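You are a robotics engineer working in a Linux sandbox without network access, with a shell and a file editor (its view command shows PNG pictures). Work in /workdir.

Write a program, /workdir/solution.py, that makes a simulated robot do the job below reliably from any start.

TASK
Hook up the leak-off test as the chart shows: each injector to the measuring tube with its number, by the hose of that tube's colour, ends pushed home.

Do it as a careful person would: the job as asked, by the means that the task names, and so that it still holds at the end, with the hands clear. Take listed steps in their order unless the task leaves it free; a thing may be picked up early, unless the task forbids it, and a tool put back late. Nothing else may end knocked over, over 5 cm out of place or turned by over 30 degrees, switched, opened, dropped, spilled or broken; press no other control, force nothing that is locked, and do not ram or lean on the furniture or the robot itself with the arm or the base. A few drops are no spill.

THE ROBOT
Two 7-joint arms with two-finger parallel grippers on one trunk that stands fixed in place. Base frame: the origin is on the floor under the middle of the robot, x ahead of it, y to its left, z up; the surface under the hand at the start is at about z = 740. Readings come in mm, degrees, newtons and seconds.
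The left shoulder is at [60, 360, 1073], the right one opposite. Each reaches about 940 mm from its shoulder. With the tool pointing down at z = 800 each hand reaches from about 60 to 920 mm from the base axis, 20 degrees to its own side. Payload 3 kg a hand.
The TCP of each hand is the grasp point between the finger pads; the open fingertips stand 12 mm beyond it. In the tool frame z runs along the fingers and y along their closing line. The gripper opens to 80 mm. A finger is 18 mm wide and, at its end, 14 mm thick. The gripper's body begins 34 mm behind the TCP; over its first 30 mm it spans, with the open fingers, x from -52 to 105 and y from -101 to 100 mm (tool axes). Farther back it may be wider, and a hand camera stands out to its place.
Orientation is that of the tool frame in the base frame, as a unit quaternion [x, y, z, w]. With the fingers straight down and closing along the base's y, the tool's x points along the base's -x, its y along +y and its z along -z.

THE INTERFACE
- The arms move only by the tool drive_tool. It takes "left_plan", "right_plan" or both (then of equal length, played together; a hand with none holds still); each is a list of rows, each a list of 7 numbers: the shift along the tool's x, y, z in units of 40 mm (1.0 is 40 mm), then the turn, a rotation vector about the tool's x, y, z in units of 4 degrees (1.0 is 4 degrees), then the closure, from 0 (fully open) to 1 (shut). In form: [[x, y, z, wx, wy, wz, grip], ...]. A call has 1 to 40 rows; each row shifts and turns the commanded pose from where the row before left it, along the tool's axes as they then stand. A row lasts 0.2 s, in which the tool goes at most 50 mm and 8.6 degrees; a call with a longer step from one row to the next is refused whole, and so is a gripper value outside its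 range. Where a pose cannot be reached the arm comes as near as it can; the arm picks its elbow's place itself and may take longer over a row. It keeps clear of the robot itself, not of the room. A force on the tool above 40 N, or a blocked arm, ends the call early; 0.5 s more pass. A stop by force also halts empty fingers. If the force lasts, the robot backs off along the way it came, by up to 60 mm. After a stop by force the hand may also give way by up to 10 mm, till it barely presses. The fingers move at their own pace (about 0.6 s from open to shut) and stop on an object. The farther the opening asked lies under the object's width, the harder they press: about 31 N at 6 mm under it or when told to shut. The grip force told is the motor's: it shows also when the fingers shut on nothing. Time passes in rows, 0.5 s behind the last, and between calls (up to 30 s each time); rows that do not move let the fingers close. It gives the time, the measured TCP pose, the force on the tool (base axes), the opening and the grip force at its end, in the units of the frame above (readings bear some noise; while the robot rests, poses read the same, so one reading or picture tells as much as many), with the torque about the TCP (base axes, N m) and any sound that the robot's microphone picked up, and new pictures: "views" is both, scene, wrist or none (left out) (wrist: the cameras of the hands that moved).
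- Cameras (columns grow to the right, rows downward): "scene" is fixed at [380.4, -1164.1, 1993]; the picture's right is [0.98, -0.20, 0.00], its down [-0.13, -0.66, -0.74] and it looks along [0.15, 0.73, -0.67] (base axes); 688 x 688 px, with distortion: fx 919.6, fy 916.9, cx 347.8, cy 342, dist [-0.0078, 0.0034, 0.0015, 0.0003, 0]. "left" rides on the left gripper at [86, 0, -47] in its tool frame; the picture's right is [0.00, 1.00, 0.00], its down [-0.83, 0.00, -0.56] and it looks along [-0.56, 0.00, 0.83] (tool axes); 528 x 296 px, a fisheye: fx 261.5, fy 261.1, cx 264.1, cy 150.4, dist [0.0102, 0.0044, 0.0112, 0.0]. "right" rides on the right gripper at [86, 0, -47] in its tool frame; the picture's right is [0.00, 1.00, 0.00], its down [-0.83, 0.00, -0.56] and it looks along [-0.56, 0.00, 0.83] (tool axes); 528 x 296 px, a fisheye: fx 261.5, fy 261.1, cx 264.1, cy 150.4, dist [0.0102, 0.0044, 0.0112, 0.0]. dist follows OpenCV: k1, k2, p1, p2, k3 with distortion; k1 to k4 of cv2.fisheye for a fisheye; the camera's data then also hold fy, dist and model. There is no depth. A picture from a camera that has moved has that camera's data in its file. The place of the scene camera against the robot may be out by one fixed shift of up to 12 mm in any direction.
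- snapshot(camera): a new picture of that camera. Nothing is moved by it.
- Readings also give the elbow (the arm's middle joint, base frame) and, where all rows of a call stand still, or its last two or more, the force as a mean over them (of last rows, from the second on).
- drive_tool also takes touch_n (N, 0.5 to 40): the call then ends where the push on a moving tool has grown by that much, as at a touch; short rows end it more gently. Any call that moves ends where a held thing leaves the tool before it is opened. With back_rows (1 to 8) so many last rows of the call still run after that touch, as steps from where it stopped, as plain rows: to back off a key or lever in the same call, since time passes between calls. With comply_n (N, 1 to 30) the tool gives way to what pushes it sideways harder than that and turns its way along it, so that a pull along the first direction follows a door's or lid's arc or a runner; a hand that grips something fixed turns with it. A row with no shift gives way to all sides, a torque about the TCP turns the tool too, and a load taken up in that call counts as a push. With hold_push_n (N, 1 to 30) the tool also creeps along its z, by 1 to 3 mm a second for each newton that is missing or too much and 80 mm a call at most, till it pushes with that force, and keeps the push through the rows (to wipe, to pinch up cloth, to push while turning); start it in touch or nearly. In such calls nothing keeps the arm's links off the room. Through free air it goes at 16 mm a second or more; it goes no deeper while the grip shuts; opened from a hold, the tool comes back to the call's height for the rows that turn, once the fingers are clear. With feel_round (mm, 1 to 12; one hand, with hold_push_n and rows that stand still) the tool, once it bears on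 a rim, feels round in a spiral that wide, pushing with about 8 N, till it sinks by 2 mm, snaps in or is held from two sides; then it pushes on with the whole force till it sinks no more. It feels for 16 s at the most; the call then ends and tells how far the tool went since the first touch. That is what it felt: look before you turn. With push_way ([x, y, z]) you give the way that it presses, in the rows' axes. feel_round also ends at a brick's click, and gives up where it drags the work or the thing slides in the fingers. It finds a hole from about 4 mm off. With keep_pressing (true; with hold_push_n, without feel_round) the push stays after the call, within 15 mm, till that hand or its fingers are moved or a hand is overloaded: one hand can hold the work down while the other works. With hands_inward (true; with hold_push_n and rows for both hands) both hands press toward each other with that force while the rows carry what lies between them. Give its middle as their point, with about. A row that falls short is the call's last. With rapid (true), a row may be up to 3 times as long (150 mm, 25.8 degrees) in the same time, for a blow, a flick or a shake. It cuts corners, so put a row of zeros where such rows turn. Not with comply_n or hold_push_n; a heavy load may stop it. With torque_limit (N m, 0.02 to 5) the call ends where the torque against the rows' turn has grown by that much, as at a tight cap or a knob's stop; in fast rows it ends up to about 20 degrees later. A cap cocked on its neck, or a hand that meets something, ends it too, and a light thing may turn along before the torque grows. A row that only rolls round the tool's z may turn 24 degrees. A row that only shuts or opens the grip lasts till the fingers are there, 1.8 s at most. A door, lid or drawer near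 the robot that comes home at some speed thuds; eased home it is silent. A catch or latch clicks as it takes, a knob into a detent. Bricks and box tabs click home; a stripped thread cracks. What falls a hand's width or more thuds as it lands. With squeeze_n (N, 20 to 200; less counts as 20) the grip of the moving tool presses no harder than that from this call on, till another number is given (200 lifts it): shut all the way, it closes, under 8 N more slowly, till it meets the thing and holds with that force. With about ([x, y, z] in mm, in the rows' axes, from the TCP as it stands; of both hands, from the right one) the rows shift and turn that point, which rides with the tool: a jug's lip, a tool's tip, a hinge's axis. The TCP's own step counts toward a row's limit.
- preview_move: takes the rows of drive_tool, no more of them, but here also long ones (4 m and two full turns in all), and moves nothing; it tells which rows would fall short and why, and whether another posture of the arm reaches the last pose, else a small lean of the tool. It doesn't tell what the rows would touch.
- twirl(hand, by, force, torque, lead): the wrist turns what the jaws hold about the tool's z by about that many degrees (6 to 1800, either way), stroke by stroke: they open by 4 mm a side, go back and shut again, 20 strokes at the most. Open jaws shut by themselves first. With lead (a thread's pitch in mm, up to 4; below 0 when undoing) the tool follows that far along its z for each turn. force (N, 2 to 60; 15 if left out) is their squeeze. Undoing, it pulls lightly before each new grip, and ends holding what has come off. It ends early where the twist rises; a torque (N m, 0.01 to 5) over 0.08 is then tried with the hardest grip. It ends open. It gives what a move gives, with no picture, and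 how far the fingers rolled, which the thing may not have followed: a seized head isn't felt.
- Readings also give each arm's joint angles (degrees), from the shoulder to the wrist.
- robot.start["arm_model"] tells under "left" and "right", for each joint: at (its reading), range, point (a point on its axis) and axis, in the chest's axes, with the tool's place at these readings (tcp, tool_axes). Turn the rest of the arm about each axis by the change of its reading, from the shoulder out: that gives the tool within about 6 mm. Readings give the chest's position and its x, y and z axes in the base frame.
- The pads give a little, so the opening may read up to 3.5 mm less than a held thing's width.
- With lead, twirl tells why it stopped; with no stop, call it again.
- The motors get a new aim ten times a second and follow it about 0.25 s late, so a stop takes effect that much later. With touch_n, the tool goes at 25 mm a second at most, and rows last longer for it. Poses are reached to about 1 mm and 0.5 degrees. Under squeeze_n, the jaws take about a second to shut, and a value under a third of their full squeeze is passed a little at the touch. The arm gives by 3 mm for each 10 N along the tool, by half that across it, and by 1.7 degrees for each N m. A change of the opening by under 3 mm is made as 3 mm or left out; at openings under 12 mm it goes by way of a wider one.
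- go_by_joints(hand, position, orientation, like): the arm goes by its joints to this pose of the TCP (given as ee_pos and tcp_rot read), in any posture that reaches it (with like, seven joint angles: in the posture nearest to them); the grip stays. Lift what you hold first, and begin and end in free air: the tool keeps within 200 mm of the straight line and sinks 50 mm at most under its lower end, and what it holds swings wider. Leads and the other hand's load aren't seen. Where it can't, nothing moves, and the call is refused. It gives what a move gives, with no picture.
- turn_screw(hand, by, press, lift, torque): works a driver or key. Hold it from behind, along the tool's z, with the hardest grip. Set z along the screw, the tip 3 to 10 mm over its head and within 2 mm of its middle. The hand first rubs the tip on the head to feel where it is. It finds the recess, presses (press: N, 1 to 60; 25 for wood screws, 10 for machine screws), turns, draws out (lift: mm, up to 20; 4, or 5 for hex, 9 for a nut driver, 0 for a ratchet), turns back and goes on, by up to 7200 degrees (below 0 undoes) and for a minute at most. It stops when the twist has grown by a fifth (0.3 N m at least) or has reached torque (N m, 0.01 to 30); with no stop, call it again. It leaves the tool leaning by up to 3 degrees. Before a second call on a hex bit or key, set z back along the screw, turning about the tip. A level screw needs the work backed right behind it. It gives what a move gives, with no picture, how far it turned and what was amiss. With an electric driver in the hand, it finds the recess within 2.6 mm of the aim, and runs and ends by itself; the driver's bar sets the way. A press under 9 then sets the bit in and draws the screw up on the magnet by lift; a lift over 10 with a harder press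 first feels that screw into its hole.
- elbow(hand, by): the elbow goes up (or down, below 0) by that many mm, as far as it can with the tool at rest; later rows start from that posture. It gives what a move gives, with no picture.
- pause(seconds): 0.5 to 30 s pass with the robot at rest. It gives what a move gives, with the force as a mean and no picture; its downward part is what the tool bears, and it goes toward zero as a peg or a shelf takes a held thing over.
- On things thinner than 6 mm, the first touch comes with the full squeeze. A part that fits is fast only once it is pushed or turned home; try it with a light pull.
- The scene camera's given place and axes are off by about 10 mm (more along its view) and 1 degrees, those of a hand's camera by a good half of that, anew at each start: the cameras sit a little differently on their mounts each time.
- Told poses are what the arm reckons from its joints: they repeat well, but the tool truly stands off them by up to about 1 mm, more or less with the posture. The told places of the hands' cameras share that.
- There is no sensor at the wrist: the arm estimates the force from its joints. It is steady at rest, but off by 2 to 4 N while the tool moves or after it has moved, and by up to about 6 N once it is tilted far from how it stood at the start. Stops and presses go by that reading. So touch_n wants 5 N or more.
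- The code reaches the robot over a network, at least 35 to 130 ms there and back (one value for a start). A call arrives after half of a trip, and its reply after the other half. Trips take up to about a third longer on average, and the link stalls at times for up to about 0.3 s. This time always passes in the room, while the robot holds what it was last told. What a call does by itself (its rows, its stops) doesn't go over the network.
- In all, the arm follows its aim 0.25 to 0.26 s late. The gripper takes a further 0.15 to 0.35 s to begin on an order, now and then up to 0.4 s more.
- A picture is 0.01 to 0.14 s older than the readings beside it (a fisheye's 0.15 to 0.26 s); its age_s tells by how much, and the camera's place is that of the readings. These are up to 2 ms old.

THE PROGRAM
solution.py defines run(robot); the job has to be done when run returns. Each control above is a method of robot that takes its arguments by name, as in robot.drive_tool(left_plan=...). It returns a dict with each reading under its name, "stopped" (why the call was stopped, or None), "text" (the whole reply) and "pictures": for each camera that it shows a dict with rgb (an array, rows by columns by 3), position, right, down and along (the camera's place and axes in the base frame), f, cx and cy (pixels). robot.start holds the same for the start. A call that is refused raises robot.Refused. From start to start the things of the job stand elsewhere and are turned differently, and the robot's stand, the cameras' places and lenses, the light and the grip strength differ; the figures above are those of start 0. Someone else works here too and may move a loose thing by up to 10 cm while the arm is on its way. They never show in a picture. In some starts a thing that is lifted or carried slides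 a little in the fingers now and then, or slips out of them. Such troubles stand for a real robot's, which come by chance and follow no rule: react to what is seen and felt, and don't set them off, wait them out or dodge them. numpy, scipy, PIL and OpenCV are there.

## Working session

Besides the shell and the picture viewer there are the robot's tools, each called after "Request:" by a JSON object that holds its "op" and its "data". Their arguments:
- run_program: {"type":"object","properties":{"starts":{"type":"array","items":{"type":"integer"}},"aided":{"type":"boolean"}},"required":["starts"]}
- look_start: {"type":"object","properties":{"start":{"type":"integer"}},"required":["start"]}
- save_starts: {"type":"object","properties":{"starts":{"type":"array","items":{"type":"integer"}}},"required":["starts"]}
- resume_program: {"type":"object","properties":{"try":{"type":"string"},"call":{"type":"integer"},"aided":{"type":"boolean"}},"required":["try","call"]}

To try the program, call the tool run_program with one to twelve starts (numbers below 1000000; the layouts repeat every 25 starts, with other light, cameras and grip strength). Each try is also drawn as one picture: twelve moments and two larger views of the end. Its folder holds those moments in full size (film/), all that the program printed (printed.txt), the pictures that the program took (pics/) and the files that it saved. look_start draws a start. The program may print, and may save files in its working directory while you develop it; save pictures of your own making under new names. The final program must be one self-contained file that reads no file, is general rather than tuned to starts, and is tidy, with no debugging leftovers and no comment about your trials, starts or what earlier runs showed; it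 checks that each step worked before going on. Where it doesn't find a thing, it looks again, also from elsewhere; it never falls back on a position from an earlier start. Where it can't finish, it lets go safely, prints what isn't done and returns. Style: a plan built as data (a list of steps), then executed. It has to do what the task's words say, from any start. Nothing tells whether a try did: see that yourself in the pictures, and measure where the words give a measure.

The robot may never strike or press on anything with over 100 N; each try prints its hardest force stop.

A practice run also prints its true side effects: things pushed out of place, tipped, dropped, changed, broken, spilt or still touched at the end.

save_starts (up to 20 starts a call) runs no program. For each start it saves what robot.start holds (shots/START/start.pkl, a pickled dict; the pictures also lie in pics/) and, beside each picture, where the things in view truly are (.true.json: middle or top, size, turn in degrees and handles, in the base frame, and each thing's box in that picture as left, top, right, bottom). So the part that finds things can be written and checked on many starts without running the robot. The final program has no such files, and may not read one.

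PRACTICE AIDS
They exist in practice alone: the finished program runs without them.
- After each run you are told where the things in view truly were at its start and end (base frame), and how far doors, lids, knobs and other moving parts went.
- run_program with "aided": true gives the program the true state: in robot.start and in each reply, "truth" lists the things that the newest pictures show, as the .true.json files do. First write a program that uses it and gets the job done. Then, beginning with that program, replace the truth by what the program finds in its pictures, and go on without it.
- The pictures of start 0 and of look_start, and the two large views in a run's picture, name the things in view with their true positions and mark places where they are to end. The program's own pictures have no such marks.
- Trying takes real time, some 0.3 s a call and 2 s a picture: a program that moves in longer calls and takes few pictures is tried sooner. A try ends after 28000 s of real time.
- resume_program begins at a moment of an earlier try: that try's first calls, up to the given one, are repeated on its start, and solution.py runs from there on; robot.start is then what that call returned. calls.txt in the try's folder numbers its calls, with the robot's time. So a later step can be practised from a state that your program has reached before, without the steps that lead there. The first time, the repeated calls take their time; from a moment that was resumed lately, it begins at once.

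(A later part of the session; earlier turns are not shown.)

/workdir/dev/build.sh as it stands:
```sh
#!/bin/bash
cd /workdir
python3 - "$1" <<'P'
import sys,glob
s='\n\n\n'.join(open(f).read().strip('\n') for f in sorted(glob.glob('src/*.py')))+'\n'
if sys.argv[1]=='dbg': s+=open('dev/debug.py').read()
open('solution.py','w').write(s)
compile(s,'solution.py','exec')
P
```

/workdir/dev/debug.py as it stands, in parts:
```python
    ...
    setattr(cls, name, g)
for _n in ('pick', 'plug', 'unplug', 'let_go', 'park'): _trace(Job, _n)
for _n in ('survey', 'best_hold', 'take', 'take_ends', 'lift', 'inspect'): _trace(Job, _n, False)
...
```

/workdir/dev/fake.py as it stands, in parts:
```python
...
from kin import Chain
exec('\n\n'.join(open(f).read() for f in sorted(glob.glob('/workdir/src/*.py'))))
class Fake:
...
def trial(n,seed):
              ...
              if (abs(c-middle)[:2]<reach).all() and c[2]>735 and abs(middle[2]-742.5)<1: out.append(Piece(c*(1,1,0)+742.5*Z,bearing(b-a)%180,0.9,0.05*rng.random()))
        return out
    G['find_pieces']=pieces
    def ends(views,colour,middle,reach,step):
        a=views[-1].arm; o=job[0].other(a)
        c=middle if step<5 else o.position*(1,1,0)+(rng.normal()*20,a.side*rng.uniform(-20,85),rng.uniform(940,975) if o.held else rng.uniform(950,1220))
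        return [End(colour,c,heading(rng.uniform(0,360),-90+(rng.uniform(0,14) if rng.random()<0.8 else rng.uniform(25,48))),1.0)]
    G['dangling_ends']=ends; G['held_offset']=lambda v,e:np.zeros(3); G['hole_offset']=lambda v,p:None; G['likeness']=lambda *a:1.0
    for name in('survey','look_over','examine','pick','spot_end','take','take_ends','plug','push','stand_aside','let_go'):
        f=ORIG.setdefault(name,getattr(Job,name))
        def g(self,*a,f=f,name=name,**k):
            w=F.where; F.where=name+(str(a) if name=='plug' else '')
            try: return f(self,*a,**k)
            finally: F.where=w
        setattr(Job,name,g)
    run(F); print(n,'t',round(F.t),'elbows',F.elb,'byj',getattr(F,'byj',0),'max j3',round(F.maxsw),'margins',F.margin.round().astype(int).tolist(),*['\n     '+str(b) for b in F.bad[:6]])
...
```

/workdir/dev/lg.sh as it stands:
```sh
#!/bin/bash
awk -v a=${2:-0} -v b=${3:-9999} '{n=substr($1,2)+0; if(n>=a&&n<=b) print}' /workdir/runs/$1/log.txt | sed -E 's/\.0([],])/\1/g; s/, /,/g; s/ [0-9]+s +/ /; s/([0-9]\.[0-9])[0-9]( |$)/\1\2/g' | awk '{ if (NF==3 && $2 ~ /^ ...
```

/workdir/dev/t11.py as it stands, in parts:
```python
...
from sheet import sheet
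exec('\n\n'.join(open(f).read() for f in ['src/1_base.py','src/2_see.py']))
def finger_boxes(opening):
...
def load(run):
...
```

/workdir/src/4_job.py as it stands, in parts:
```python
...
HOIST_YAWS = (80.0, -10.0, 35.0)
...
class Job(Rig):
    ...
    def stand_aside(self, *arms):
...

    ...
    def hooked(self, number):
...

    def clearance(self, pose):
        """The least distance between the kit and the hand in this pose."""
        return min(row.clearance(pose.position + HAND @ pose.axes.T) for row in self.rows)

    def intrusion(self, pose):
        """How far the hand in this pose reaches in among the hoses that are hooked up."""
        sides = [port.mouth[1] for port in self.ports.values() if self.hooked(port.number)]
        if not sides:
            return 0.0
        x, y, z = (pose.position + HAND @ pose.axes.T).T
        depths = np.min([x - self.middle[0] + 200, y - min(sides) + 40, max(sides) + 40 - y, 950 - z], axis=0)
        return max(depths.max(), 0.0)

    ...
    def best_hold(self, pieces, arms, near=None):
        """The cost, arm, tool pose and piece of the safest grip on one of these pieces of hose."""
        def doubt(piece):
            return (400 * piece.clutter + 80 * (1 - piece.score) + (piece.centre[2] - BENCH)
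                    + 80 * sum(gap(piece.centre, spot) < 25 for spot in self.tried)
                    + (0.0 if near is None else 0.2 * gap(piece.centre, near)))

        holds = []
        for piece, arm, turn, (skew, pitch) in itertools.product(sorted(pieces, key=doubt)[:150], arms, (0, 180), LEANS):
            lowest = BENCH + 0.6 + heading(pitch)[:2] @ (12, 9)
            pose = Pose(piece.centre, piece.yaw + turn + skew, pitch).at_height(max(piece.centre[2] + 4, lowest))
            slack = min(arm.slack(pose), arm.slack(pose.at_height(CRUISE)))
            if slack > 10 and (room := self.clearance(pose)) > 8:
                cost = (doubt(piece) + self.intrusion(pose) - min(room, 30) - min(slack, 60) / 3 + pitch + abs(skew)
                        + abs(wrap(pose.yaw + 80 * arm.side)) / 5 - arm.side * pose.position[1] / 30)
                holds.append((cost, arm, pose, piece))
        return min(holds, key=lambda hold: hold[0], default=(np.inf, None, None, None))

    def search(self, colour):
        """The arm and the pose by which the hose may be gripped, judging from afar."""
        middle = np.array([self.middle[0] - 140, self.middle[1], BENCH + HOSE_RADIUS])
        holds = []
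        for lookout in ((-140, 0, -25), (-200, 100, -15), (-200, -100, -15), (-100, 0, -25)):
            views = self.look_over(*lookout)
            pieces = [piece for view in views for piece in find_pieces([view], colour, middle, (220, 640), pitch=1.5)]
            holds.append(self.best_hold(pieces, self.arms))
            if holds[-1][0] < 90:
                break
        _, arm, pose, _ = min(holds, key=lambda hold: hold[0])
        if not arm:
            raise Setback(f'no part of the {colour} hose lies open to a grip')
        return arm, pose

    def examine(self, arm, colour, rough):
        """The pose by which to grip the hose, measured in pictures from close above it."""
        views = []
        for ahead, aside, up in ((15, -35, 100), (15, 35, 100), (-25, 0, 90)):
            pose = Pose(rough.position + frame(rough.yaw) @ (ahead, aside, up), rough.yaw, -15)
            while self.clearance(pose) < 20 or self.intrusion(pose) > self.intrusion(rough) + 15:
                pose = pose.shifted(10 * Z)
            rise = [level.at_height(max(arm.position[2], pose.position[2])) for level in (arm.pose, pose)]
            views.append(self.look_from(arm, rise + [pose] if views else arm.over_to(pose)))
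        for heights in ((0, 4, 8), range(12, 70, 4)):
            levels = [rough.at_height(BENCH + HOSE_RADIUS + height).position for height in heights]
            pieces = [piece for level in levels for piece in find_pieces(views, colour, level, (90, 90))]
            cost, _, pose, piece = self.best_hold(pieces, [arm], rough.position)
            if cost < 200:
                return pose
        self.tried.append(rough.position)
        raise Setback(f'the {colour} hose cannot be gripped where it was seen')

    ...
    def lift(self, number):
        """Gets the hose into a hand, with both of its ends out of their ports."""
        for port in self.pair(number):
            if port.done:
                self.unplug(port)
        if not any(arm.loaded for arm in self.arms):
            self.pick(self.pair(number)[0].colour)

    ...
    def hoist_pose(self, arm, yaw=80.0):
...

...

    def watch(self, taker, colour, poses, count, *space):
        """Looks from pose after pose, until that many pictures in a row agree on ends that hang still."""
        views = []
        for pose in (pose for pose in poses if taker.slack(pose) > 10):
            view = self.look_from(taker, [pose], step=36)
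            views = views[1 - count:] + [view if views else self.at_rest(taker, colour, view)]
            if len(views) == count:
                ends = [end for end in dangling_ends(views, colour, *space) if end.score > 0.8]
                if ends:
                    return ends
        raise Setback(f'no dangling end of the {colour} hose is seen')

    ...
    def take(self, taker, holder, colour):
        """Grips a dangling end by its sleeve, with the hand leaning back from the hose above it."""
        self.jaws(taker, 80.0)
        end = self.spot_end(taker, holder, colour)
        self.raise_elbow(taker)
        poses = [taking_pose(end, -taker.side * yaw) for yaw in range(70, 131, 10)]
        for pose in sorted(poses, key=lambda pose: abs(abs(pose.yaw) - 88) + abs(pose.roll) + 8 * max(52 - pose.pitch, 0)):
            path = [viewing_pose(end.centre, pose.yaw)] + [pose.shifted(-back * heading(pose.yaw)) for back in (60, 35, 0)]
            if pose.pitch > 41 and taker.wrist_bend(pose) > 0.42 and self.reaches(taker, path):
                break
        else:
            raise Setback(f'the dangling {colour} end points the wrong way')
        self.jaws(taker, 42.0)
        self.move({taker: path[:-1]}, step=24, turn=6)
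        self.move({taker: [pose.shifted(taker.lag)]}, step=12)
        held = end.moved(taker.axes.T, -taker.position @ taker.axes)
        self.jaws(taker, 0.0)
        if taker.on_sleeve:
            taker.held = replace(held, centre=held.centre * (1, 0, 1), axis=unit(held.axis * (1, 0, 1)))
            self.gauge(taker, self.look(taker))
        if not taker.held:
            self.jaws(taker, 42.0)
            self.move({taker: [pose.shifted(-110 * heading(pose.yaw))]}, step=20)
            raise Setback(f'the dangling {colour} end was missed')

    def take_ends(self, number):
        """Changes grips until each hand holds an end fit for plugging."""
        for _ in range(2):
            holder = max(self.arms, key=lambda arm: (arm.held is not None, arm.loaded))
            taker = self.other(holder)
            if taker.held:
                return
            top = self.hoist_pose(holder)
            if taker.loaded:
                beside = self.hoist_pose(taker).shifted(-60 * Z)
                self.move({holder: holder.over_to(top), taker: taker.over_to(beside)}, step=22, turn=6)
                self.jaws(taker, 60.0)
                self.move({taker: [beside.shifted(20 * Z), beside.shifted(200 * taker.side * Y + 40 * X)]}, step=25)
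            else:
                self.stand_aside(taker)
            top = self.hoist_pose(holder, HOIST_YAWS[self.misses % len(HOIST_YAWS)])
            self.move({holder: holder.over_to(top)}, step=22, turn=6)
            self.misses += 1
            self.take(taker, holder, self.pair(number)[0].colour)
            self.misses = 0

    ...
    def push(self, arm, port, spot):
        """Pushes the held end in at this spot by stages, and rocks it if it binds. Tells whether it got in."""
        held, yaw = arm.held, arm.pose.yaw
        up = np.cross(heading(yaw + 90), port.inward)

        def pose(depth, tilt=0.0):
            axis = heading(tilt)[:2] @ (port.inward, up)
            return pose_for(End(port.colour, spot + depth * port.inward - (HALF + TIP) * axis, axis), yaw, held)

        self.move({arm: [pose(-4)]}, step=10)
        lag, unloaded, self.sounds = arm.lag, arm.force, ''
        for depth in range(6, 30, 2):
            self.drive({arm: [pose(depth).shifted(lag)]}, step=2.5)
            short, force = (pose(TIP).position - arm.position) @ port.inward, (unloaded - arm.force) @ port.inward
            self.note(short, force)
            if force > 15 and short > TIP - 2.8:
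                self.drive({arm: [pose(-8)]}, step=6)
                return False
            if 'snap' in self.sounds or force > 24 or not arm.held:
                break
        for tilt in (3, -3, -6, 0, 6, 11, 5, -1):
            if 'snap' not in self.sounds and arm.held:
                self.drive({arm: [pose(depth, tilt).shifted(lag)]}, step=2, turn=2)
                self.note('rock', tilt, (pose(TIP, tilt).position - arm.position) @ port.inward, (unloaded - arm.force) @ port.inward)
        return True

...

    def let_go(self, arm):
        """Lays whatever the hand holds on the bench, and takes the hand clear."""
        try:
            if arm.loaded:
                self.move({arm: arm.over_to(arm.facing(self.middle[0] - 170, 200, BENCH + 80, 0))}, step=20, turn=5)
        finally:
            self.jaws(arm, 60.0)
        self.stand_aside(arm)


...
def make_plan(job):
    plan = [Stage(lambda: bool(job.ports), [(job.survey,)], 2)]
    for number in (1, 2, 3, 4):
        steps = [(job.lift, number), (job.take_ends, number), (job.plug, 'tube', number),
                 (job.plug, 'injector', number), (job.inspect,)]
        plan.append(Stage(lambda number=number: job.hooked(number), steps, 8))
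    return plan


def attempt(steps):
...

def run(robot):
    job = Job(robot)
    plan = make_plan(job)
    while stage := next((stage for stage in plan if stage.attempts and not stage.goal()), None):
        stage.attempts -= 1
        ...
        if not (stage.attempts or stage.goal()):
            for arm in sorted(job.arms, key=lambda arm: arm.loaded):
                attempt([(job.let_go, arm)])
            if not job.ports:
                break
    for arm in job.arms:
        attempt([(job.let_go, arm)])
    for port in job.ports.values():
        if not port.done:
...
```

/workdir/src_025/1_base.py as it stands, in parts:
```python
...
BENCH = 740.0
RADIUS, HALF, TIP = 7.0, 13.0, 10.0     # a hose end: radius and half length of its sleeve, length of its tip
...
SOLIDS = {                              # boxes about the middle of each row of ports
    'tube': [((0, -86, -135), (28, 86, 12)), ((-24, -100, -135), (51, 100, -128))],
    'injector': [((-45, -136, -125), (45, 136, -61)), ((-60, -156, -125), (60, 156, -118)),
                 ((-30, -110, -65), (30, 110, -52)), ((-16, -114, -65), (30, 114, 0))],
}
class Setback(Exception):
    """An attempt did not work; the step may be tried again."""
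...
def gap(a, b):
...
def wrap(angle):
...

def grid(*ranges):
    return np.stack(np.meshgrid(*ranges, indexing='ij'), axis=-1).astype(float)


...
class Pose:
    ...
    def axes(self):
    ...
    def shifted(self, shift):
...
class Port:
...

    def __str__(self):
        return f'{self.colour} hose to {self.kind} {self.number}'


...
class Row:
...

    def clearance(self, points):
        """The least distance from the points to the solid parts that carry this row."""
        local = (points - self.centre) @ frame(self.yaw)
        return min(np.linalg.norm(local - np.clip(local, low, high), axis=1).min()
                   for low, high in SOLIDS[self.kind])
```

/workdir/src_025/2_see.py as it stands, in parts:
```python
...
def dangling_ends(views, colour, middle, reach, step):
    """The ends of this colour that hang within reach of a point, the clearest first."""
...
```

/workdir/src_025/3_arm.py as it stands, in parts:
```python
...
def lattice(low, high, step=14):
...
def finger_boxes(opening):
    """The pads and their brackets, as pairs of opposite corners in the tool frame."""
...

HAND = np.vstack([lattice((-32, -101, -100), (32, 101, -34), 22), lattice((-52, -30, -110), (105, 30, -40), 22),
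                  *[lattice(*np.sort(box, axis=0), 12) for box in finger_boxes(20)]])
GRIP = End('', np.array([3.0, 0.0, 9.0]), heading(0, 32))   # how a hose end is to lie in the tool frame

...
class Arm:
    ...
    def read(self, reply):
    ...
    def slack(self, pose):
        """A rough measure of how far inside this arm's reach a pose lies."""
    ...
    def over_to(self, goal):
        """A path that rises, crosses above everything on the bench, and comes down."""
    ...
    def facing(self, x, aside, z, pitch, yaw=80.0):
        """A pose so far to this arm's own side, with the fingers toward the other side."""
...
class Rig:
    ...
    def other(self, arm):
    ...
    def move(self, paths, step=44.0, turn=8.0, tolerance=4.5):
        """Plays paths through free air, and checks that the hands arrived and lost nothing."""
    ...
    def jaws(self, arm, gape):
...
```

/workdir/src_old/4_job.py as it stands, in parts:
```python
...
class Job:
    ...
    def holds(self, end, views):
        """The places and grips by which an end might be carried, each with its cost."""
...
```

```bash
cd /workdir && dev/lg.sh 025_start10 300 366 200; echo; dev/lg.sh 025_start11 280 385 170 | grep -v moved; echo;  dev/lg.sh 025_start11 440 500 200 | grep -v moved
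```

```text
#301 moved 6
#305 ends [v301 v303 v305] [[[591,98,1002] 1.00]] true [[[591,96,1001] 2]]
#310 moved 44
#316 ends [v310 v312 v314 v316] [End(y [590,96.8,1001.7] [-4,-1,-100] s0.96)] true [[[591,96,1001] 2]]
#322 gauge R was [-0.1,0,0.8] 0deg now [0.2,0,0.8] y -0.0 true [0.7,-0.4,0] tilt 2 grip 36.5 13.0
#322 took R P([591,91,1008] 90 58 2) [8,24,29,109,70,38,-112]
#323 elbow r [29] [8,24,29,109,70,38,-112]
#332 moved 0
#336 ends [v332 v334 v336] [[[610,22,941] 0.56]] true [[[609,23,941] 19]]
#338 ends [v334 v336 v338] [[[609,23,941] 0.77]] true [[[609,23,941] 19]]
#340 ends [v336 v338 v340] [[[609,22,941] 0.58]] true [[[609,23,941] 19]]
#342 ends [v338 v340 v342] [[[608,18,939] 0.69]] true [[[609,23,941] 19]]
#344 ends [v340 v342 v344] [[[609,22,941] 0.63]] true [[[609,23,941] 19]]
#344 XX take no dangling end of the yellow hose is seen
#350 moved 3
#354 ends [v350 v352 v354] [[[686,-72,939] 0.75]] true [[[687,-73,935] 18]]
#356 ends [v352 v354 v356] [[[686,-72,939] 0.75]] true [[[687,-73,935] 18]]
#358 ends [v354 v356 v358] [[[685,-75,936] 0.79]] true [[[687,-73,935] 18]]
#360 ends [v356 v358 v360] [[[687,-79,933] 0.90]] true [[[687,-73,935] 18]]
#365 moved 3

#287 ends [v283 v285 v287] [[[620,56,1094] 0.96]] true [[[632,-16,1220] 29] [[620,53,1088] 30]]
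#298 ends [v292 v294 v296 v298] [End(y [620.1,54.5,1088.1] [5,-51,-86] s0.96)] true [[[677,-2,1224] 32] [[623,53,1088] 30]]
#298 XX take the dangling yellow end points the wrong way
#308 ends [v304 v306 v308] [[[634,76,1091] 0.98]] true [[[701,84,1219] 29] [[634,73,1088] 30]]
#319 ends [v313 v315 v317 v319] [End(y [632.8,72.8,1088.6] [50,5,-87] s1.00)] true [[[701,84,1219] 29] [[634,73,1088] 30]]
#325 gauge R was [0.2,0,-0.5] 0deg now [0.7,0,-0.5] y 1.0 true [0.6,0.4,-1] tilt 30 grip 33.5 12.9
#325 took R P([630,67,1094] 90 61 -30) [5,17,31,109,86,31,-147]
#326 elbow r [31] [5,17,31,109,86,31,-147]
#339 ends [v335 v337 v339] [[[657,-23,966] 0.67]] true [[[658,-22,965] 21]]
#341 ends [v337 v339 v341] [[[658,-22,966] 0.73]] true [[[658,-22,965] 21]]
#343 ends [v339 v341 v343] [[[657,-24,966] 0.81]] true [[[658,-22,965] 21]]
#354 ends [v348 v350 v352 v354] [End(y [657.3,-22.8,966] [13,29,-95] s0.94)] true [[[658,-22,965] 21]]
#355 elbow l [29] [7,37,14,79,29,73,-109]
#355 XX take the dangling yellow end points the wrong way
#365 ends [v361 v363 v365] [[[657,-107,964] 0.87]] true [[[659,-108,964] 20]]
#376 ends [v370 v372 v374 v376] [End(y [658.1,-107.6,964.8] [32,-14,-94] s0.88)] true [[[659,-108,964] 20]]
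#382 gauge L was [-0,0,-0.1] -0deg now [-0.5,0,-0.1] y -0.5 true [0.7,-0.5,0.4] tilt 20 grip 32.6 12.9
#382 took L P([657,-101,970] -90 66 19) [12,36,24,98,89,37,-148]
#382 plug tube 3

#446 ends [v442 v444 v446] [[[614,-83,1074] 0.96]] true [[[628,17,1248] 9] [[615,-80,1071] 2]]
#457 ends [v451 v453 v455 v457] [End(g [614.7,-81,1071.9] [-3,3,-100] s0.96)] true [[[631,15,1248] 8] [[616,-80,1071] 2]]
#463 gauge L was [0.2,0,-0.2] 0deg now [-0.3,0,-0.2] y 0.0 true [1.3,0.2,-1] tilt 2 grip 32.6 12.9
#463 took L P([616,-74,1079] -90 56 -2) [15,19,17,104,65,47,-102]
#464 drive L P([615,70,1410] -80 28 0) err [-2,-5.1,-8.4] F [-3.2,-9.6,-15.6] o 12.9 [14,15,9,56,20,96,-54]
#464 drive R P([615,-70,1350] 80 28 0) err [-1.6,5,7.9] F [0.6,9.1,12.7] o 3.5 [2,7,21,75,21,83,-57]
#465 drive L P([615,70,1410] -80 28 0) err [0.7,4.3,8.8] F [-1.5,-0.2,-1.6] o 12.9 [12,13,9,57,23,93,-54]
#465 drive R P([615,-70,1350] 80 28 0) err [0.9,-4.3,-7.1] F [-1.6,-1.3,0.1] o 3.5 [1,6,21,77,21,82,-58]
#467 XX take_ends a hand did not get where it was sent
#480 ends [v476 v478 v480] [[[625,-19,952] 0.96]] true [[[624,-20,951] 12]]
#491 ends [v485 v487 v489 v491] [End(g [623.3,-20,951.2] [9,-22,-97] s1.00)] true [[[624,-20,951] 12]]
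#497 gauge R was [-0,0,-0.2] 0deg now [0.5,0,-0.2] y 1.2 true [0.1,0.1,-0] tilt 12 grip 32.8 12.5
#497 took R P([624,-24,960] 80 47 -7) [5,20,25,118,72,25,-119]
#497 plug tube 4
#498 elbow r [25] [5,20,25,118,72,25,-119]
```

```bash
cd /workdir && cat > dev/t39.py <<'E'
import sys,pickle,glob,re,numpy as np
for d in sorted(sum([glob.glob(f'/workdir/runs/{r}_start*') for r in sys.argv[1:]],[])):
    V=pickle.load(open(d+'/views.pkl','rb')); L=open(d+'/log.txt').read()
    shut={}
    col=None
    for l in L.split('\n'):
        w=l.split()
        if len(w)>3 and w[2]=='pick': col=w[3]
        if len(w)>3 and w[2]=='shut' and col not in shut: shut[col]=int(w[0][1:])
    out=[]
    for c in('red','blue','yellow','green'):
        last=None
        for v in V:
            if v['n']>shut.get(c,1e9): break
            t=[t for t in v['truth'] or [] if t['name']==c+' hose']
            if t:
                p=np.array(t[0]['centre'])
                if last is not None and np.linalg.norm(p-last[1])>12: out.append(f"{c[0]} #{last[0]}-{v['n']} {(p-last[1]).round().astype(int).tolist()}")
                last=v['n'],p
    print(d.split('/')[-1],list(shut.values()),out)
E
python3 dev/t39.py 021 025
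```

```text
021_start0 [47, 166, 281, 424] []
021_start13 [49, 184, 303, 413] []
021_start16 [47, 164, 275, 397] ['g #42-52 [-57, -41, -2]']
021_start22 [47, 188, 473, 604] ['y #183-193 [28, -6, -1]']
021_start3 [45, 261, 384, 498] []
021_start9 [47, 190, 311, 424] ['g #42-52 [-36, 17, -1]']
025_start1 [47, 170, 280, 397] []
025_start10 [47, 165, 294, 440] []
025_start11 [45, 162, 276, 435] []
025_start2 [47, 166, 279, 389] []
025_start4 [49, 159, 311, 500] ['g #44-54 [-20, -2, -3]']
025_start5 [47, 157, 274, 386] []
025_start6 [45, 164, 277, 390] []
025_start7 [47, 168, 287, 403] []
025_start8 [47, 160, 334, 449] ['g #42-52 [-45, 58, -1]']
```

```bash
cd /workdir && python3 - <<'E'
import glob,re,numpy as np
A=[];S=[];C=[];F=[]
for f in sorted(glob.glob('runs/02[15]_start*/log.txt')):
    for l in open(f):
        m=re.match(r'#(\d+) \d+s +\[([0-9. ]+)\]$',l.strip())
        if m:
            v=[float(x) for x in m[2].split()]; A.append((min(v),f[5:-8],m[1],v))
        if 'seated' in l: S.append(float(l.split()[-1]))
        m=re.search(r'ends \[(v\d+ ){3}v\d+\] \[(End\((.) .*? s([0-9.]+)\))?',l)
        if m: C.append((float(m[4] or 0),m[3],f[5:-8],l.split()[0]))
print(*sorted(A)[:8],sep='\n'); print(np.percentile(S,[0,5,50])); print(len(C),sorted(C,key=lambda c:c[0])[:12])
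E
grep -h "best_hold" runs/02[15]_start*/log.txt | awk '{print $5}' | tr -d '[' | sort -n | tail -12 | tr '\n' ' '; grep -h " kit " runs/025*/log.txt | cut -c1-200 | head -9
```

```text
(0.38, '021_start22', '702', [0.85, 1.0, 0.92, 0.66, 0.38, 1.0, 1.0, 0.97])
(0.68, '025_start6', '490', [1.0, 0.83, 0.94, 0.68, 1.0, 1.0, 0.97, 0.99])
(0.7, '021_start22', '705', [0.85, 1.0, 1.0, 0.7, 0.98, 1.0, 1.0, 0.99])
(0.7, '025_start2', '498', [0.7, 0.94, 0.9, 0.75, 0.82, 0.98, 1.0, 0.96])
(0.71, '025_start6', '262', [1.0, 0.71, 1.0, 1.0])
(0.74, '021_start13', '510', [0.99, 1.0, 0.94, 0.74, 1.0, 0.96, 1.0, 1.0])
(0.74, '021_start9', '543', [0.98, 0.93, 0.91, 0.74, 1.0, 1.0, 1.0, 1.0])
(0.74, '025_start6', '375', [1.0, 0.74, 0.93, 1.0, 1.0, 0.93])
[0.68   0.7815 0.97  ]
136 [(0.69, 'y', '021_start0', '#358'), (0.75, 'y', '021_start0', '#360'), (0.76, 'y', '021_start0', '#356'), (0.82, 'g', '021_start16', '#499'), (0.83, 'y', '025_start10', '#371'), (0.86, 'g', '021_start22', '#657'), (0.88, 'r', '021_start13', '#73'), (0.88, 'g', '021_start16', '#451'), (0.88, 'y', '025_start11', '#376'), (0.88, 'b', '025_start8', '#214'), (0.88, 'b', '025_start8', '#276'), (0.89, 'b', '021_start13', '#238')]
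-16.43 -15.27 -1.71 4.73 6.74 19.94 25.60 56.50 64.85 228.86 253.34 261.16 #32 46s kit [[[743.6, -230.0, 874.8] -0.04] [[750.0, 44.8, 865.1] 0.04]] [[-2.4, 1.0, 3.6, -0.2, 0.3, -0.6] [-0.6, -0.6, 10.6, -0.3, -0.0, -0.1]] [green yellow blue red]
#32 48s kit [[[743.4, -129.6, 874.9] -0.08] [[750.2, 145.1, 865.4] -0.17]] [[2.1, 3.7, 8.3, 0.3, 0.3, 0.4] [-0.3, -1.6, 5.9, -0.1, -0.3, -0.1]] [green yellow blue red]
#30 44s kit [[[793.6, -229.5, 875.1] 0.07] [[800.1, 44.8, 865.2] -0.06]] [[-2.2, 6.8, -2.7, 0.2, 0.2, -0.0] [3.5, -2.5, -2.8, -0.6, 0.3, -0.1]] [green yellow blue red]
#32 44s kit [[[743.8, -129.3, 874.6] -0.07] [[750.4, 145.5, 864.8] -0.09]] [[-3.4, 1.7, -3.7, -0.6, 0.5, -0.2] [6.0, -3.8, -2.1, -0.5, -0.3, 0.5]] [green yellow blue red]
#34 51s kit [[[743.2, -130.4, 874.9] -0.07] [[749.8, 144.7, 865.1] 0.01]] [[4.3, -3.1, 1.1, -0.4, 0.3, 0.3] [-5.1, -2.2, 14.1, -0.2, -0.4, -0.2]] [green yellow blue red]
#32 47s kit [[[793.6, -128.3, 875.0] 0.08] [[799.9, 146.5, 865.2] 0.09]] [[-0.0, -0.1, 13.0, -0.4, 0.2, -0.3] [2.0, 2.0, -1.4, -0.3, 0.8, -0.2]] [green yellow blue red]
#30 44s kit [[[793.5, -229.3, 874.6] -0.05] [[799.7, 45.5, 865.3] -0.01]] [[-2.3, 4.0, -1.4, -0.4, 0.5, -0.1] [3.7, 1.6, 5.2, -0.0, 0.3, -0.1]] [green yellow blue red]
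#32 45s kit [[[743.4, -130.9, 874.3] -0.08] [[750.0, 143.9, 864.7] -0.15]] [[2.6, -2.2, 0.5, -0.0, 0.2, 0.0] [-3.1, -2.7, -4.5, 0.3, 0.3, 0.6]] [green yellow blue red]
#32 46s kit [[[744.0, -129.6, 875.2] 0.01] [[750.7, 144.9, 865.1] -0.03]] [[2.7, 4.1, -0.7, -0.4, 0.4, -0.5] [3.9, -0.1, -0.5, 0.4, 0.8, -0.5]] [green yellow blue red]
```

View /workdir/runs/025_start11/film.png

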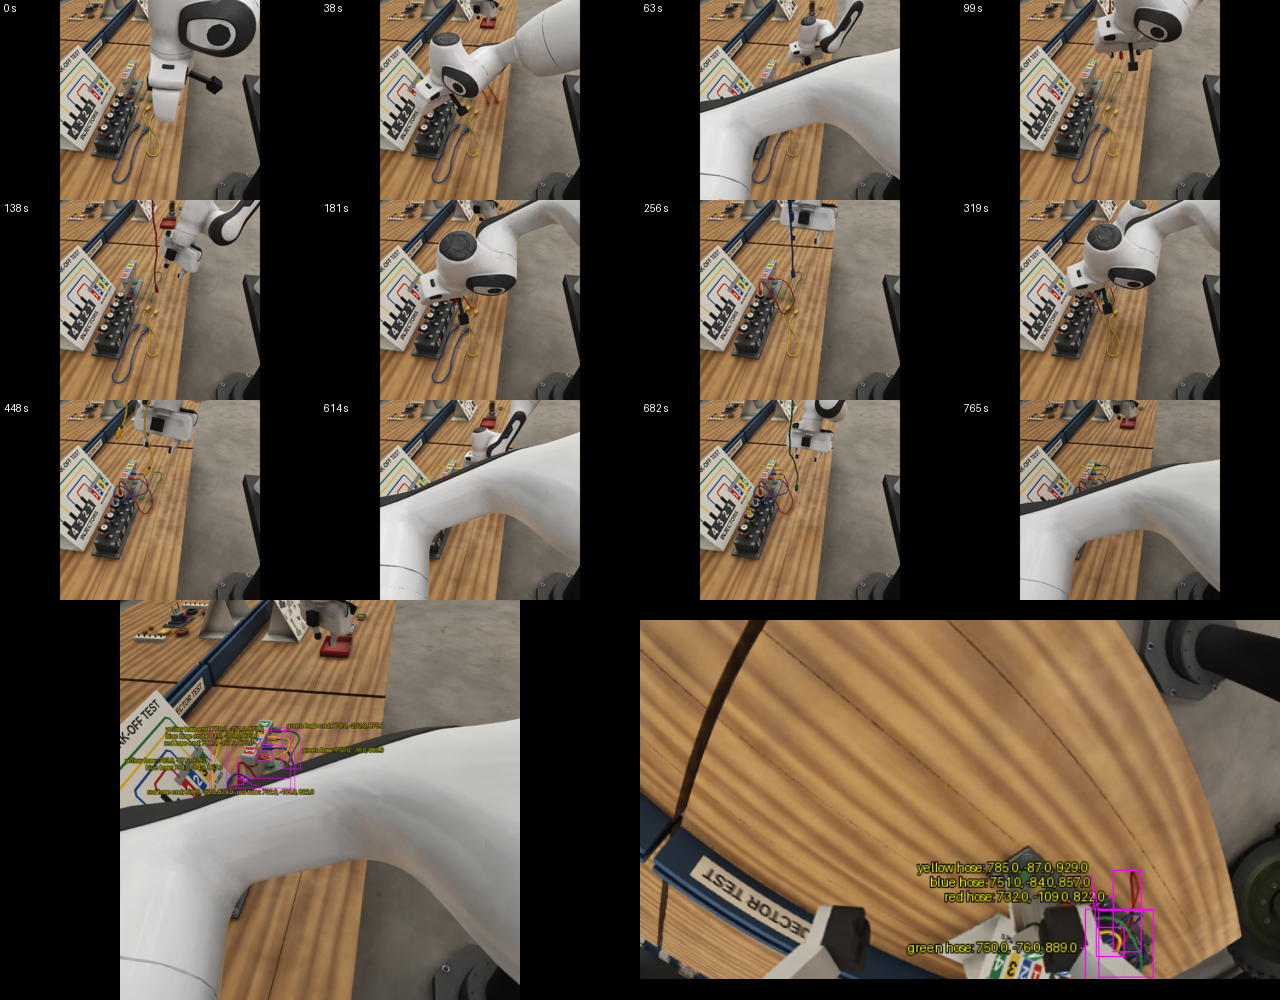

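```bash
cd /workdir && for f in runs/02[15]_start*/log.txt; do awk -v f=$f '/best_hold/{c=$5; sub(/\[/,"",c); if(c+0>50){print f, $0; n=2; next}} n>0{print "     ", $0; n--}' $f; done | cut -c1-150
```

```text
runs/021_start22/log.txt #583 852s   -> best_hold [261.16 L P([691, 21, 754] 318 12 0) Pc(z742 s0.47 c0.12)]
runs/021_start22/log.txt #586 856s   -> best_hold [253.34 L P([692, 20, 754] 326 12 0) Pc(z742 s0.46 c0.11)]
runs/021_start22/log.txt #589 860s   -> best_hold [228.86 L P([697, 12, 754] 318 12 0) Pc(z742 s0.80 c0.11)]
      #592 863s   -> best_hold [19.94 R P([724, -166, 754] 80 12 0) Pc(z742 s0.46 c0.00)]
      #599 875s   -> best_hold [-35.31 R P([723, -151, 753] 75 0 0) Pc(z742 s0.96 c-0.00)]
runs/025_start2/log.txt #377 514s   -> best_hold [64.85 R P([677, -212, 753] 0 0 0) Pc(z742 s0.89 c0.00)]
      #381 522s      drive R P([692, -177, 883] 0 -15 0) err [0.2, -12.5, -0.3] F [1.8, -21.0, 2.0] o 77.20 [7, 40, 9, 87, -3, 68, 17]
      #383 524s      drive R P([652, -212, 843] 0 -15 0) err [-2.1, 11.3, -0.1] F [0.7, 1.5, 0.2] o 80.00 [6, 36, 10, 100, -2, 59, 14]
runs/025_start2/log.txt #384 524s   -> best_hold [56.50 R P([675, -213, 753] 0 0 0) Pc(z742 s0.98 c-0.00)]
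      #389 532s      shut R P([674, -213, 751] 0 0 0) z 752.20 F [-0.3, 1.8, 0.8] o 3.80
      #396 548s      moved 4
```

```bash
cd /workdir && python3 - <<'E'
def sub(p,a,b):
    s=open(p).read(); assert s.count(a)==1,(p,a,s.count(a)); open(p,'w').write(s.replace(a,b))
B,S,A,J=['src/'+n for n in('1_base.py','2_see.py','3_arm.py','4_job.py')]
sub(B,'''    def __str__(self):''','''    def clearance(self, points):
        """The least distance from the points to the end that sits in this port, or to the space under it."""
        span = np.array([self.mouth, self.mouth - 42 * self.inward])
        return box_distance(points, span.min(axis=0) * (1, 1, 0), span.max(axis=0)) - RADIUS

    def __str__(self):''')
sub(B,'''        return min(np.linalg.norm(local - np.clip(local, low, high), axis=1).min()
                   for low, high in SOLIDS[self.kind])''','''        return min(box_distance(local, *box) for box in SOLIDS[self.kind])''')
sub(B,'''def grid(*ranges):''','''def box_distance(points, low, high):
    return np.linalg.norm(points - np.clip(points, low, high), axis=1).min()


def grid(*ranges):''')
sub(A,'''HAND = np.vstack([lattice((-32, -101, -100), (32, 101, -34), 22), lattice((-52, -30, -110), (105, 30, -40), 22),
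                  *[lattice(*np.sort(box, axis=0), 12) for box in finger_boxes(20)]])
''','''def hand_points(opening):
    return np.vstack([lattice((-32, -101, -100), (32, 101, -34), 22), lattice((-52, -30, -110), (105, 30, -40), 22),
                      *[lattice(*np.sort(box, axis=0), 12) for box in finger_boxes(opening)]])


NARROW_HAND, OPEN_HAND = hand_points(20), hand_points(80)
''')
sub(J,'''    def clearance(self, pose):
        """The least distance between the kit and the hand in this pose."""
        return min(row.clearance(pose.position + HAND @ pose.axes.T) for row in self.rows)

    def intrusion(self, pose):''','''    def clearance(self, pose, hand):
        """The least distance between the hand in this pose and the kit, with the ends that sit in it."""
        points = pose.position + hand @ pose.axes.T
        return min(solid.clearance(points) for solid in self.rows + [port for port in self.ports.values() if port.done])

    def intrusion(self, pose, hand):''')
sub(J,"(pose.position + HAND @ pose.axes.T).T","(pose.position + hand @ pose.axes.T).T")
sub(J,'''(room := self.clearance(pose)) > 8:
                cost = (doubt(piece) + self.intrusion(pose) - min(room, 30) - min(slack, 60) / 3 + pitch + abs(skew)
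                        + abs(wrap(pose.yaw + 80 * arm.side)) / 5 - arm.side * pose.position[1] / 30)''','''(room := self.clearance(pose, NARROW_HAND)) > 8:
                cost = (doubt(piece) + self.intrusion(pose, NARROW_HAND) - min(room, 30) - min(slack, 60) / 3 + pitch
                        + abs(skew) + abs(wrap(pose.yaw + 80 * arm.side)) / 5 - arm.side * pose.position[1] / 30)''')
sub(J,"((-140, 0, -25), (-200, 100, -15), (-200, -100, -15), (-100, 0, -25))","((-140, 0, -25), (-90, 0, -25), (-200, 100, -15), (-200, -100, -15))")
sub(J,"if holds[-1][0] < 90:","if min(hold[0] for hold in holds) < 30:")
sub(J,"while self.clearance(pose) < 20 or self.intrusion(pose) > self.intrusion(rough) + 15:","while self.clearance(pose, OPEN_HAND) < 20 or self.intrusion(pose, OPEN_HAND) > 30:")
sub(J,'''        views = []
        for pose in (pose for pose in poses if taker.slack(pose) > 10):''','''        views, ends = [], []
        for pose in (pose for pose in poses if taker.slack(pose) > 10):''')
sub(J,'''                ends = [end for end in dangling_ends(views, colour, *space) if end.score > 0.8]
                if ends:
                    return ends
''','''                earlier, ends = ends, dangling_ends(views, colour, middle, reach, step)
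                sure = [end for end in ends if end.score > 0.8
                        or any(gap(end.centre, other.centre) < 1.4 * step for other in earlier)]
                if sure:
                    return sure
''')
sub(J,"def watch(self, taker, colour, poses, count, *space):","def watch(self, taker, colour, poses, count, middle, reach, step):")
sub(J,"if force > 15 and short > TIP - 2.8:","if force > 15 and short + force / 7 > TIP - 0.6:")
sub(J,'''            raise Setback(f'the dangling {colour} end was missed')
''','''            raise Setback(f'the dangling {colour} end was missed')
        if not holder.held:
            drop = np.sqrt(max(gap(taker.position, holder.position) ** 2 - 200 ** 2, 100 ** 2)) - 20
            outward = replace(pose, position=holder.position + 190 * taker.side * Y - drop * Z)
            self.move({taker: [outward]}, step=22, tolerance=80)
''')
sub(J,'''        if not any(arm.loaded for arm in self.arms):
''','''        if self.misses > len(HOIST_YAWS):
            self.let_go()
        if not any(arm.loaded for arm in self.arms):
            self.misses = 0
''')
sub(J,'''    def let_go(self, arm):
        """Lays whatever the hand holds on the bench, and takes the hand clear."""
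        try:
            if arm.loaded:
                self.move({arm: arm.over_to(arm.facing(self.middle[0] - 170, 200, BENCH + 80, 0))}, step=20, turn=5)
        finally:
            self.jaws(arm, 60.0)
        self.stand_aside(arm)
''','''    def lay_down(self, arm):
        """Lays whatever the hand holds along the bench, and takes the hand clear."""
        try:
            if arm.loaded:
                x, shift = self.middle[0] - 130, arm.side * self.middle[1]
                path = [arm.facing(x, shift + aside, z, 0) for aside, z in ((260, 1200), (330, 1000), (450, BENCH + 35))]
                self.move({arm: path}, step=20, turn=5, tolerance=80)
        finally:
            self.jaws(arm, 60.0)
        self.stand_aside(arm)

    def let_go(self):
        for arm in sorted(self.arms, key=lambda arm: arm.loaded):
            attempt([(self.lay_down, arm)])
''')
sub(J,'''            for arm in sorted(job.arms, key=lambda arm: arm.loaded):
                attempt([(job.let_go, arm)])
''','''            job.let_go()
''')
sub(J,'''    for arm in job.arms:
        attempt([(job.let_go, arm)])
''','''    job.let_go()
''')
sub(J,"steps, 8))","steps, 14))")
E
sed -n '/def lay_down/,$p' src/4_job.py | head -30
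```

```text
    def lay_down(self, arm):
        """Lays whatever the hand holds along the bench, and takes the hand clear."""
        try:
            if arm.loaded:
                x, shift = self.middle[0] - 130, arm.side * self.middle[1]
                path = [arm.facing(x, shift + aside, z, 0) for aside, z in ((260, 1200), (330, 1000), (450, BENCH + 35))]
                self.move({arm: path}, step=20, turn=5, tolerance=80)
        finally:
            self.jaws(arm, 60.0)
        self.stand_aside(arm)

    def let_go(self):
        for arm in sorted(self.arms, key=lambda arm: arm.loaded):
            attempt([(self.lay_down, arm)])


# ---------------------------------------------------------------- the plan

@dataclass
class Stage:
    """Steps that are run in their order, and again from the first one until the goal is met."""
    goal: object
    steps: list
    attempts: int


def make_plan(job):
    plan = [Stage(lambda: bool(job.ports), [(job.survey,)], 2)]
    for number in (1, 2, 3, 4):
        steps = [(job.lift, number), (job.take_ends, number), (job.plug, 'tube', number),
```

```bash
cd /workdir && cat > dev/sub.py <<'E'
def sub(p,a,b):
    s=open(p).read(); assert s.count(a)==1,(p,a,s.count(a)); open(p,'w').write(s.replace(a,b))
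B,S,A,J=['/workdir/src/'+n for n in('1_base.py','2_see.py','3_arm.py','4_job.py')]
E
python3 - <<'E'
exec(open('/workdir/dev/sub.py').read())
sub(J,'''            if arm.loaded:
                x, shift = self.middle[0] - 130, arm.side * self.middle[1]
                path = [arm.facing(x, shift + aside, z, 0) for aside, z in ((260, 1200), (330, 1000), (450, BENCH + 35))]
                self.move({arm: path}, step=20, turn=5, tolerance=80)
''','''            if arm.loaded and self.other(arm).loaded:
                self.hand_over(arm)
            elif arm.loaded:
                anchors = [port.mouth[1] for port in self.ports.values() if port.done and not self.hooked(port.number)]
                start = arm.side * anchors[0] if anchors else arm.side * self.middle[1] + 120
                path = [arm.facing(self.middle[0] - 160, start + aside, z, 0)
                        for aside, z in ((140, 1150), (210, 1000), (330, BENCH + 45))]
                self.move({arm: arm.over_to(path[0]) + path[1:]}, step=20, turn=5, tolerance=80)
''')
sub(J,'''            top = self.hoist_pose(holder)
            if taker.loaded:
                beside = self.hoist_pose(taker).shifted(-60 * Z)
                self.move({holder: holder.over_to(top), taker: taker.over_to(beside)}, step=22, turn=6)
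                self.jaws(taker, 60.0)
                self.move({taker: [beside.shifted(20 * Z), beside.shifted(200 * taker.side * Y + 40 * X)]}, step=25)
            else:''','''            if taker.loaded:
                self.hand_over(taker)
            else:''')
sub(J,'''    def take_ends(self, number):''','''    def hand_over(self, arm):
        """Lets go of a hose that both hands hold, so that it hangs from the other one."""
        holder, beside = self.other(arm), self.hoist_pose(arm).shifted(-60 * Z)
        self.move({holder: holder.over_to(self.hoist_pose(holder)), arm: arm.over_to(beside)}, step=22, turn=6)
        self.jaws(arm, 60.0)
        self.move({arm: [beside.shifted(20 * Z), beside.shifted(200 * arm.side * Y + 40 * X)]}, step=25)

    def take_ends(self, number):''')
E
sed -i "s/'stand_aside','let_go')/'stand_aside','lay_down','hand_over')/" dev/fake.py; sed -i "s/('pick', 'plug', 'unplug', 'let_go', 'park')/('pick', 'plug', 'unplug', 'let_go', 'hand_over')/" dev/debug.py
python3 dev/fake.py "range(25)" 2>&1 | uniq -c | cut -c1-150 | tail -50
```

```text
      1 Setback: the dangling red end points the wrong way
      1 Setback: the dangling green end points the wrong way
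      1 0 t 661 elbows 4 byj 4 max j3 37 margins [99, 36, 99, 32, 42, 37, 43]
      1 Setback: the dangling red end points the wrong way
      1 Setback: the dangling blue end points the wrong way
      1 Setback: the dangling green end points the wrong way
      1 1 t 670 elbows 1 byj 1 max j3 32 margins [99, 53, 99, 31, 36, 28, 47]
      1 2 t 606 elbows 4 byj 3 max j3 35 margins [99, 48, 99, 27, 46, 37, 42]
     14 Setback: no part of the blue hose lies open to a grip
      1 Not done: blue hose to tube 2
      1 Not done: blue hose to injector 2
      1 3 t 611 elbows 4 byj 1 max j3 36 margins [99, 50, 99, 29, 33, 26, 44]
      1 4 t 614 elbows 4 byj 3 max j3 34 margins [99, 60, 99, 18, 44, 33, 42]
      1 5 t 600 elbows 2 byj 1 max j3 34 margins [99, 36, 99, 22, 54, 41, 48] 
      1      ('examine', 'r', [812, -387, 999], [1, 63, -3, 27, -3, 102, -26], 13)
      1 6 t 604 elbows 3 byj 2 max j3 40 margins [99, 49, 99, 35, 50, 33, 49]
      1 Setback: the dangling yellow end points the wrong way
      1 7 t 632 elbows 3 byj 2 max j3 32 margins [99, 59, 99, 27, 44, 34, 43]
      1 8 t 595 elbows 1 byj 0 max j3 32 margins [99, 59, 99, 27, 42, 35, 44]
      1 9 t 605 elbows 2 byj 2 max j3 38 margins [99, 56, 99, 22, 48, 38, 44]
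      2 Setback: the dangling red end points the wrong way
      1 10 t 668 elbows 2 byj 3 max j3 34 margins [99, 58, 99, 24, 45, 38, 35]
      1 11 t 612 elbows 4 byj 2 max j3 41 margins [99, 39, 99, 39, 44, 29, 46]
      1 12 t 621 elbows 6 byj 4 max j3 34 margins [99, 58, 99, 33, 43, 35, 44]
      1 13 t 609 elbows 4 byj 3 max j3 40 margins [99, 50, 99, 25, 54, 36, 47]
      1 14 t 602 elbows 2 byj 1 max j3 30 margins [99, 57, 99, 30, 48, 38, 43]
      1 15 t 608 elbows 5 byj 2 max j3 33 margins [99, 59, 99, 28, 43, 31, 44]
      1 16 t 598 elbows 2 byj 1 max j3 36 margins [99, 54, 99, 32, 42, 33, 44]
      1 17 t 607 elbows 2 byj 2 max j3 35 margins [99, 54, 99, 15, 40, 32, 24]
      1 18 t 612 elbows 4 byj 4 max j3 36 margins [99, 60, 99, 28, 42, 31, 45]
      1 19 t 622 elbows 6 byj 6 max j3 40 margins [99, 48, 99, 39, 57, 40, 47]
      1 20 t 621 elbows 5 byj 3 max j3 38 margins [99, 55, 99, 21, 47, 37, 12]
      1 21 t 601 elbows 2 byj 2 max j3 44 margins [99, 51, 99, 19, 45, 39, 43]
      1 22 t 603 elbows 3 byj 1 max j3 45 margins [99, 39, 99, 27, 57, 39, 27]
      1 23 t 613 elbows 3 byj 4 max j3 35 margins [99, 59, 99, 16, 45, 34, 42]
      1 24 t 603 elbows 2 byj 2 max j3 40 margins [99, 49, 99, 30, 54, 40, 48]
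```

```bash
cd /workdir && dev/build.sh dbg && cp -r src src_026
```

```text
(no output)
```

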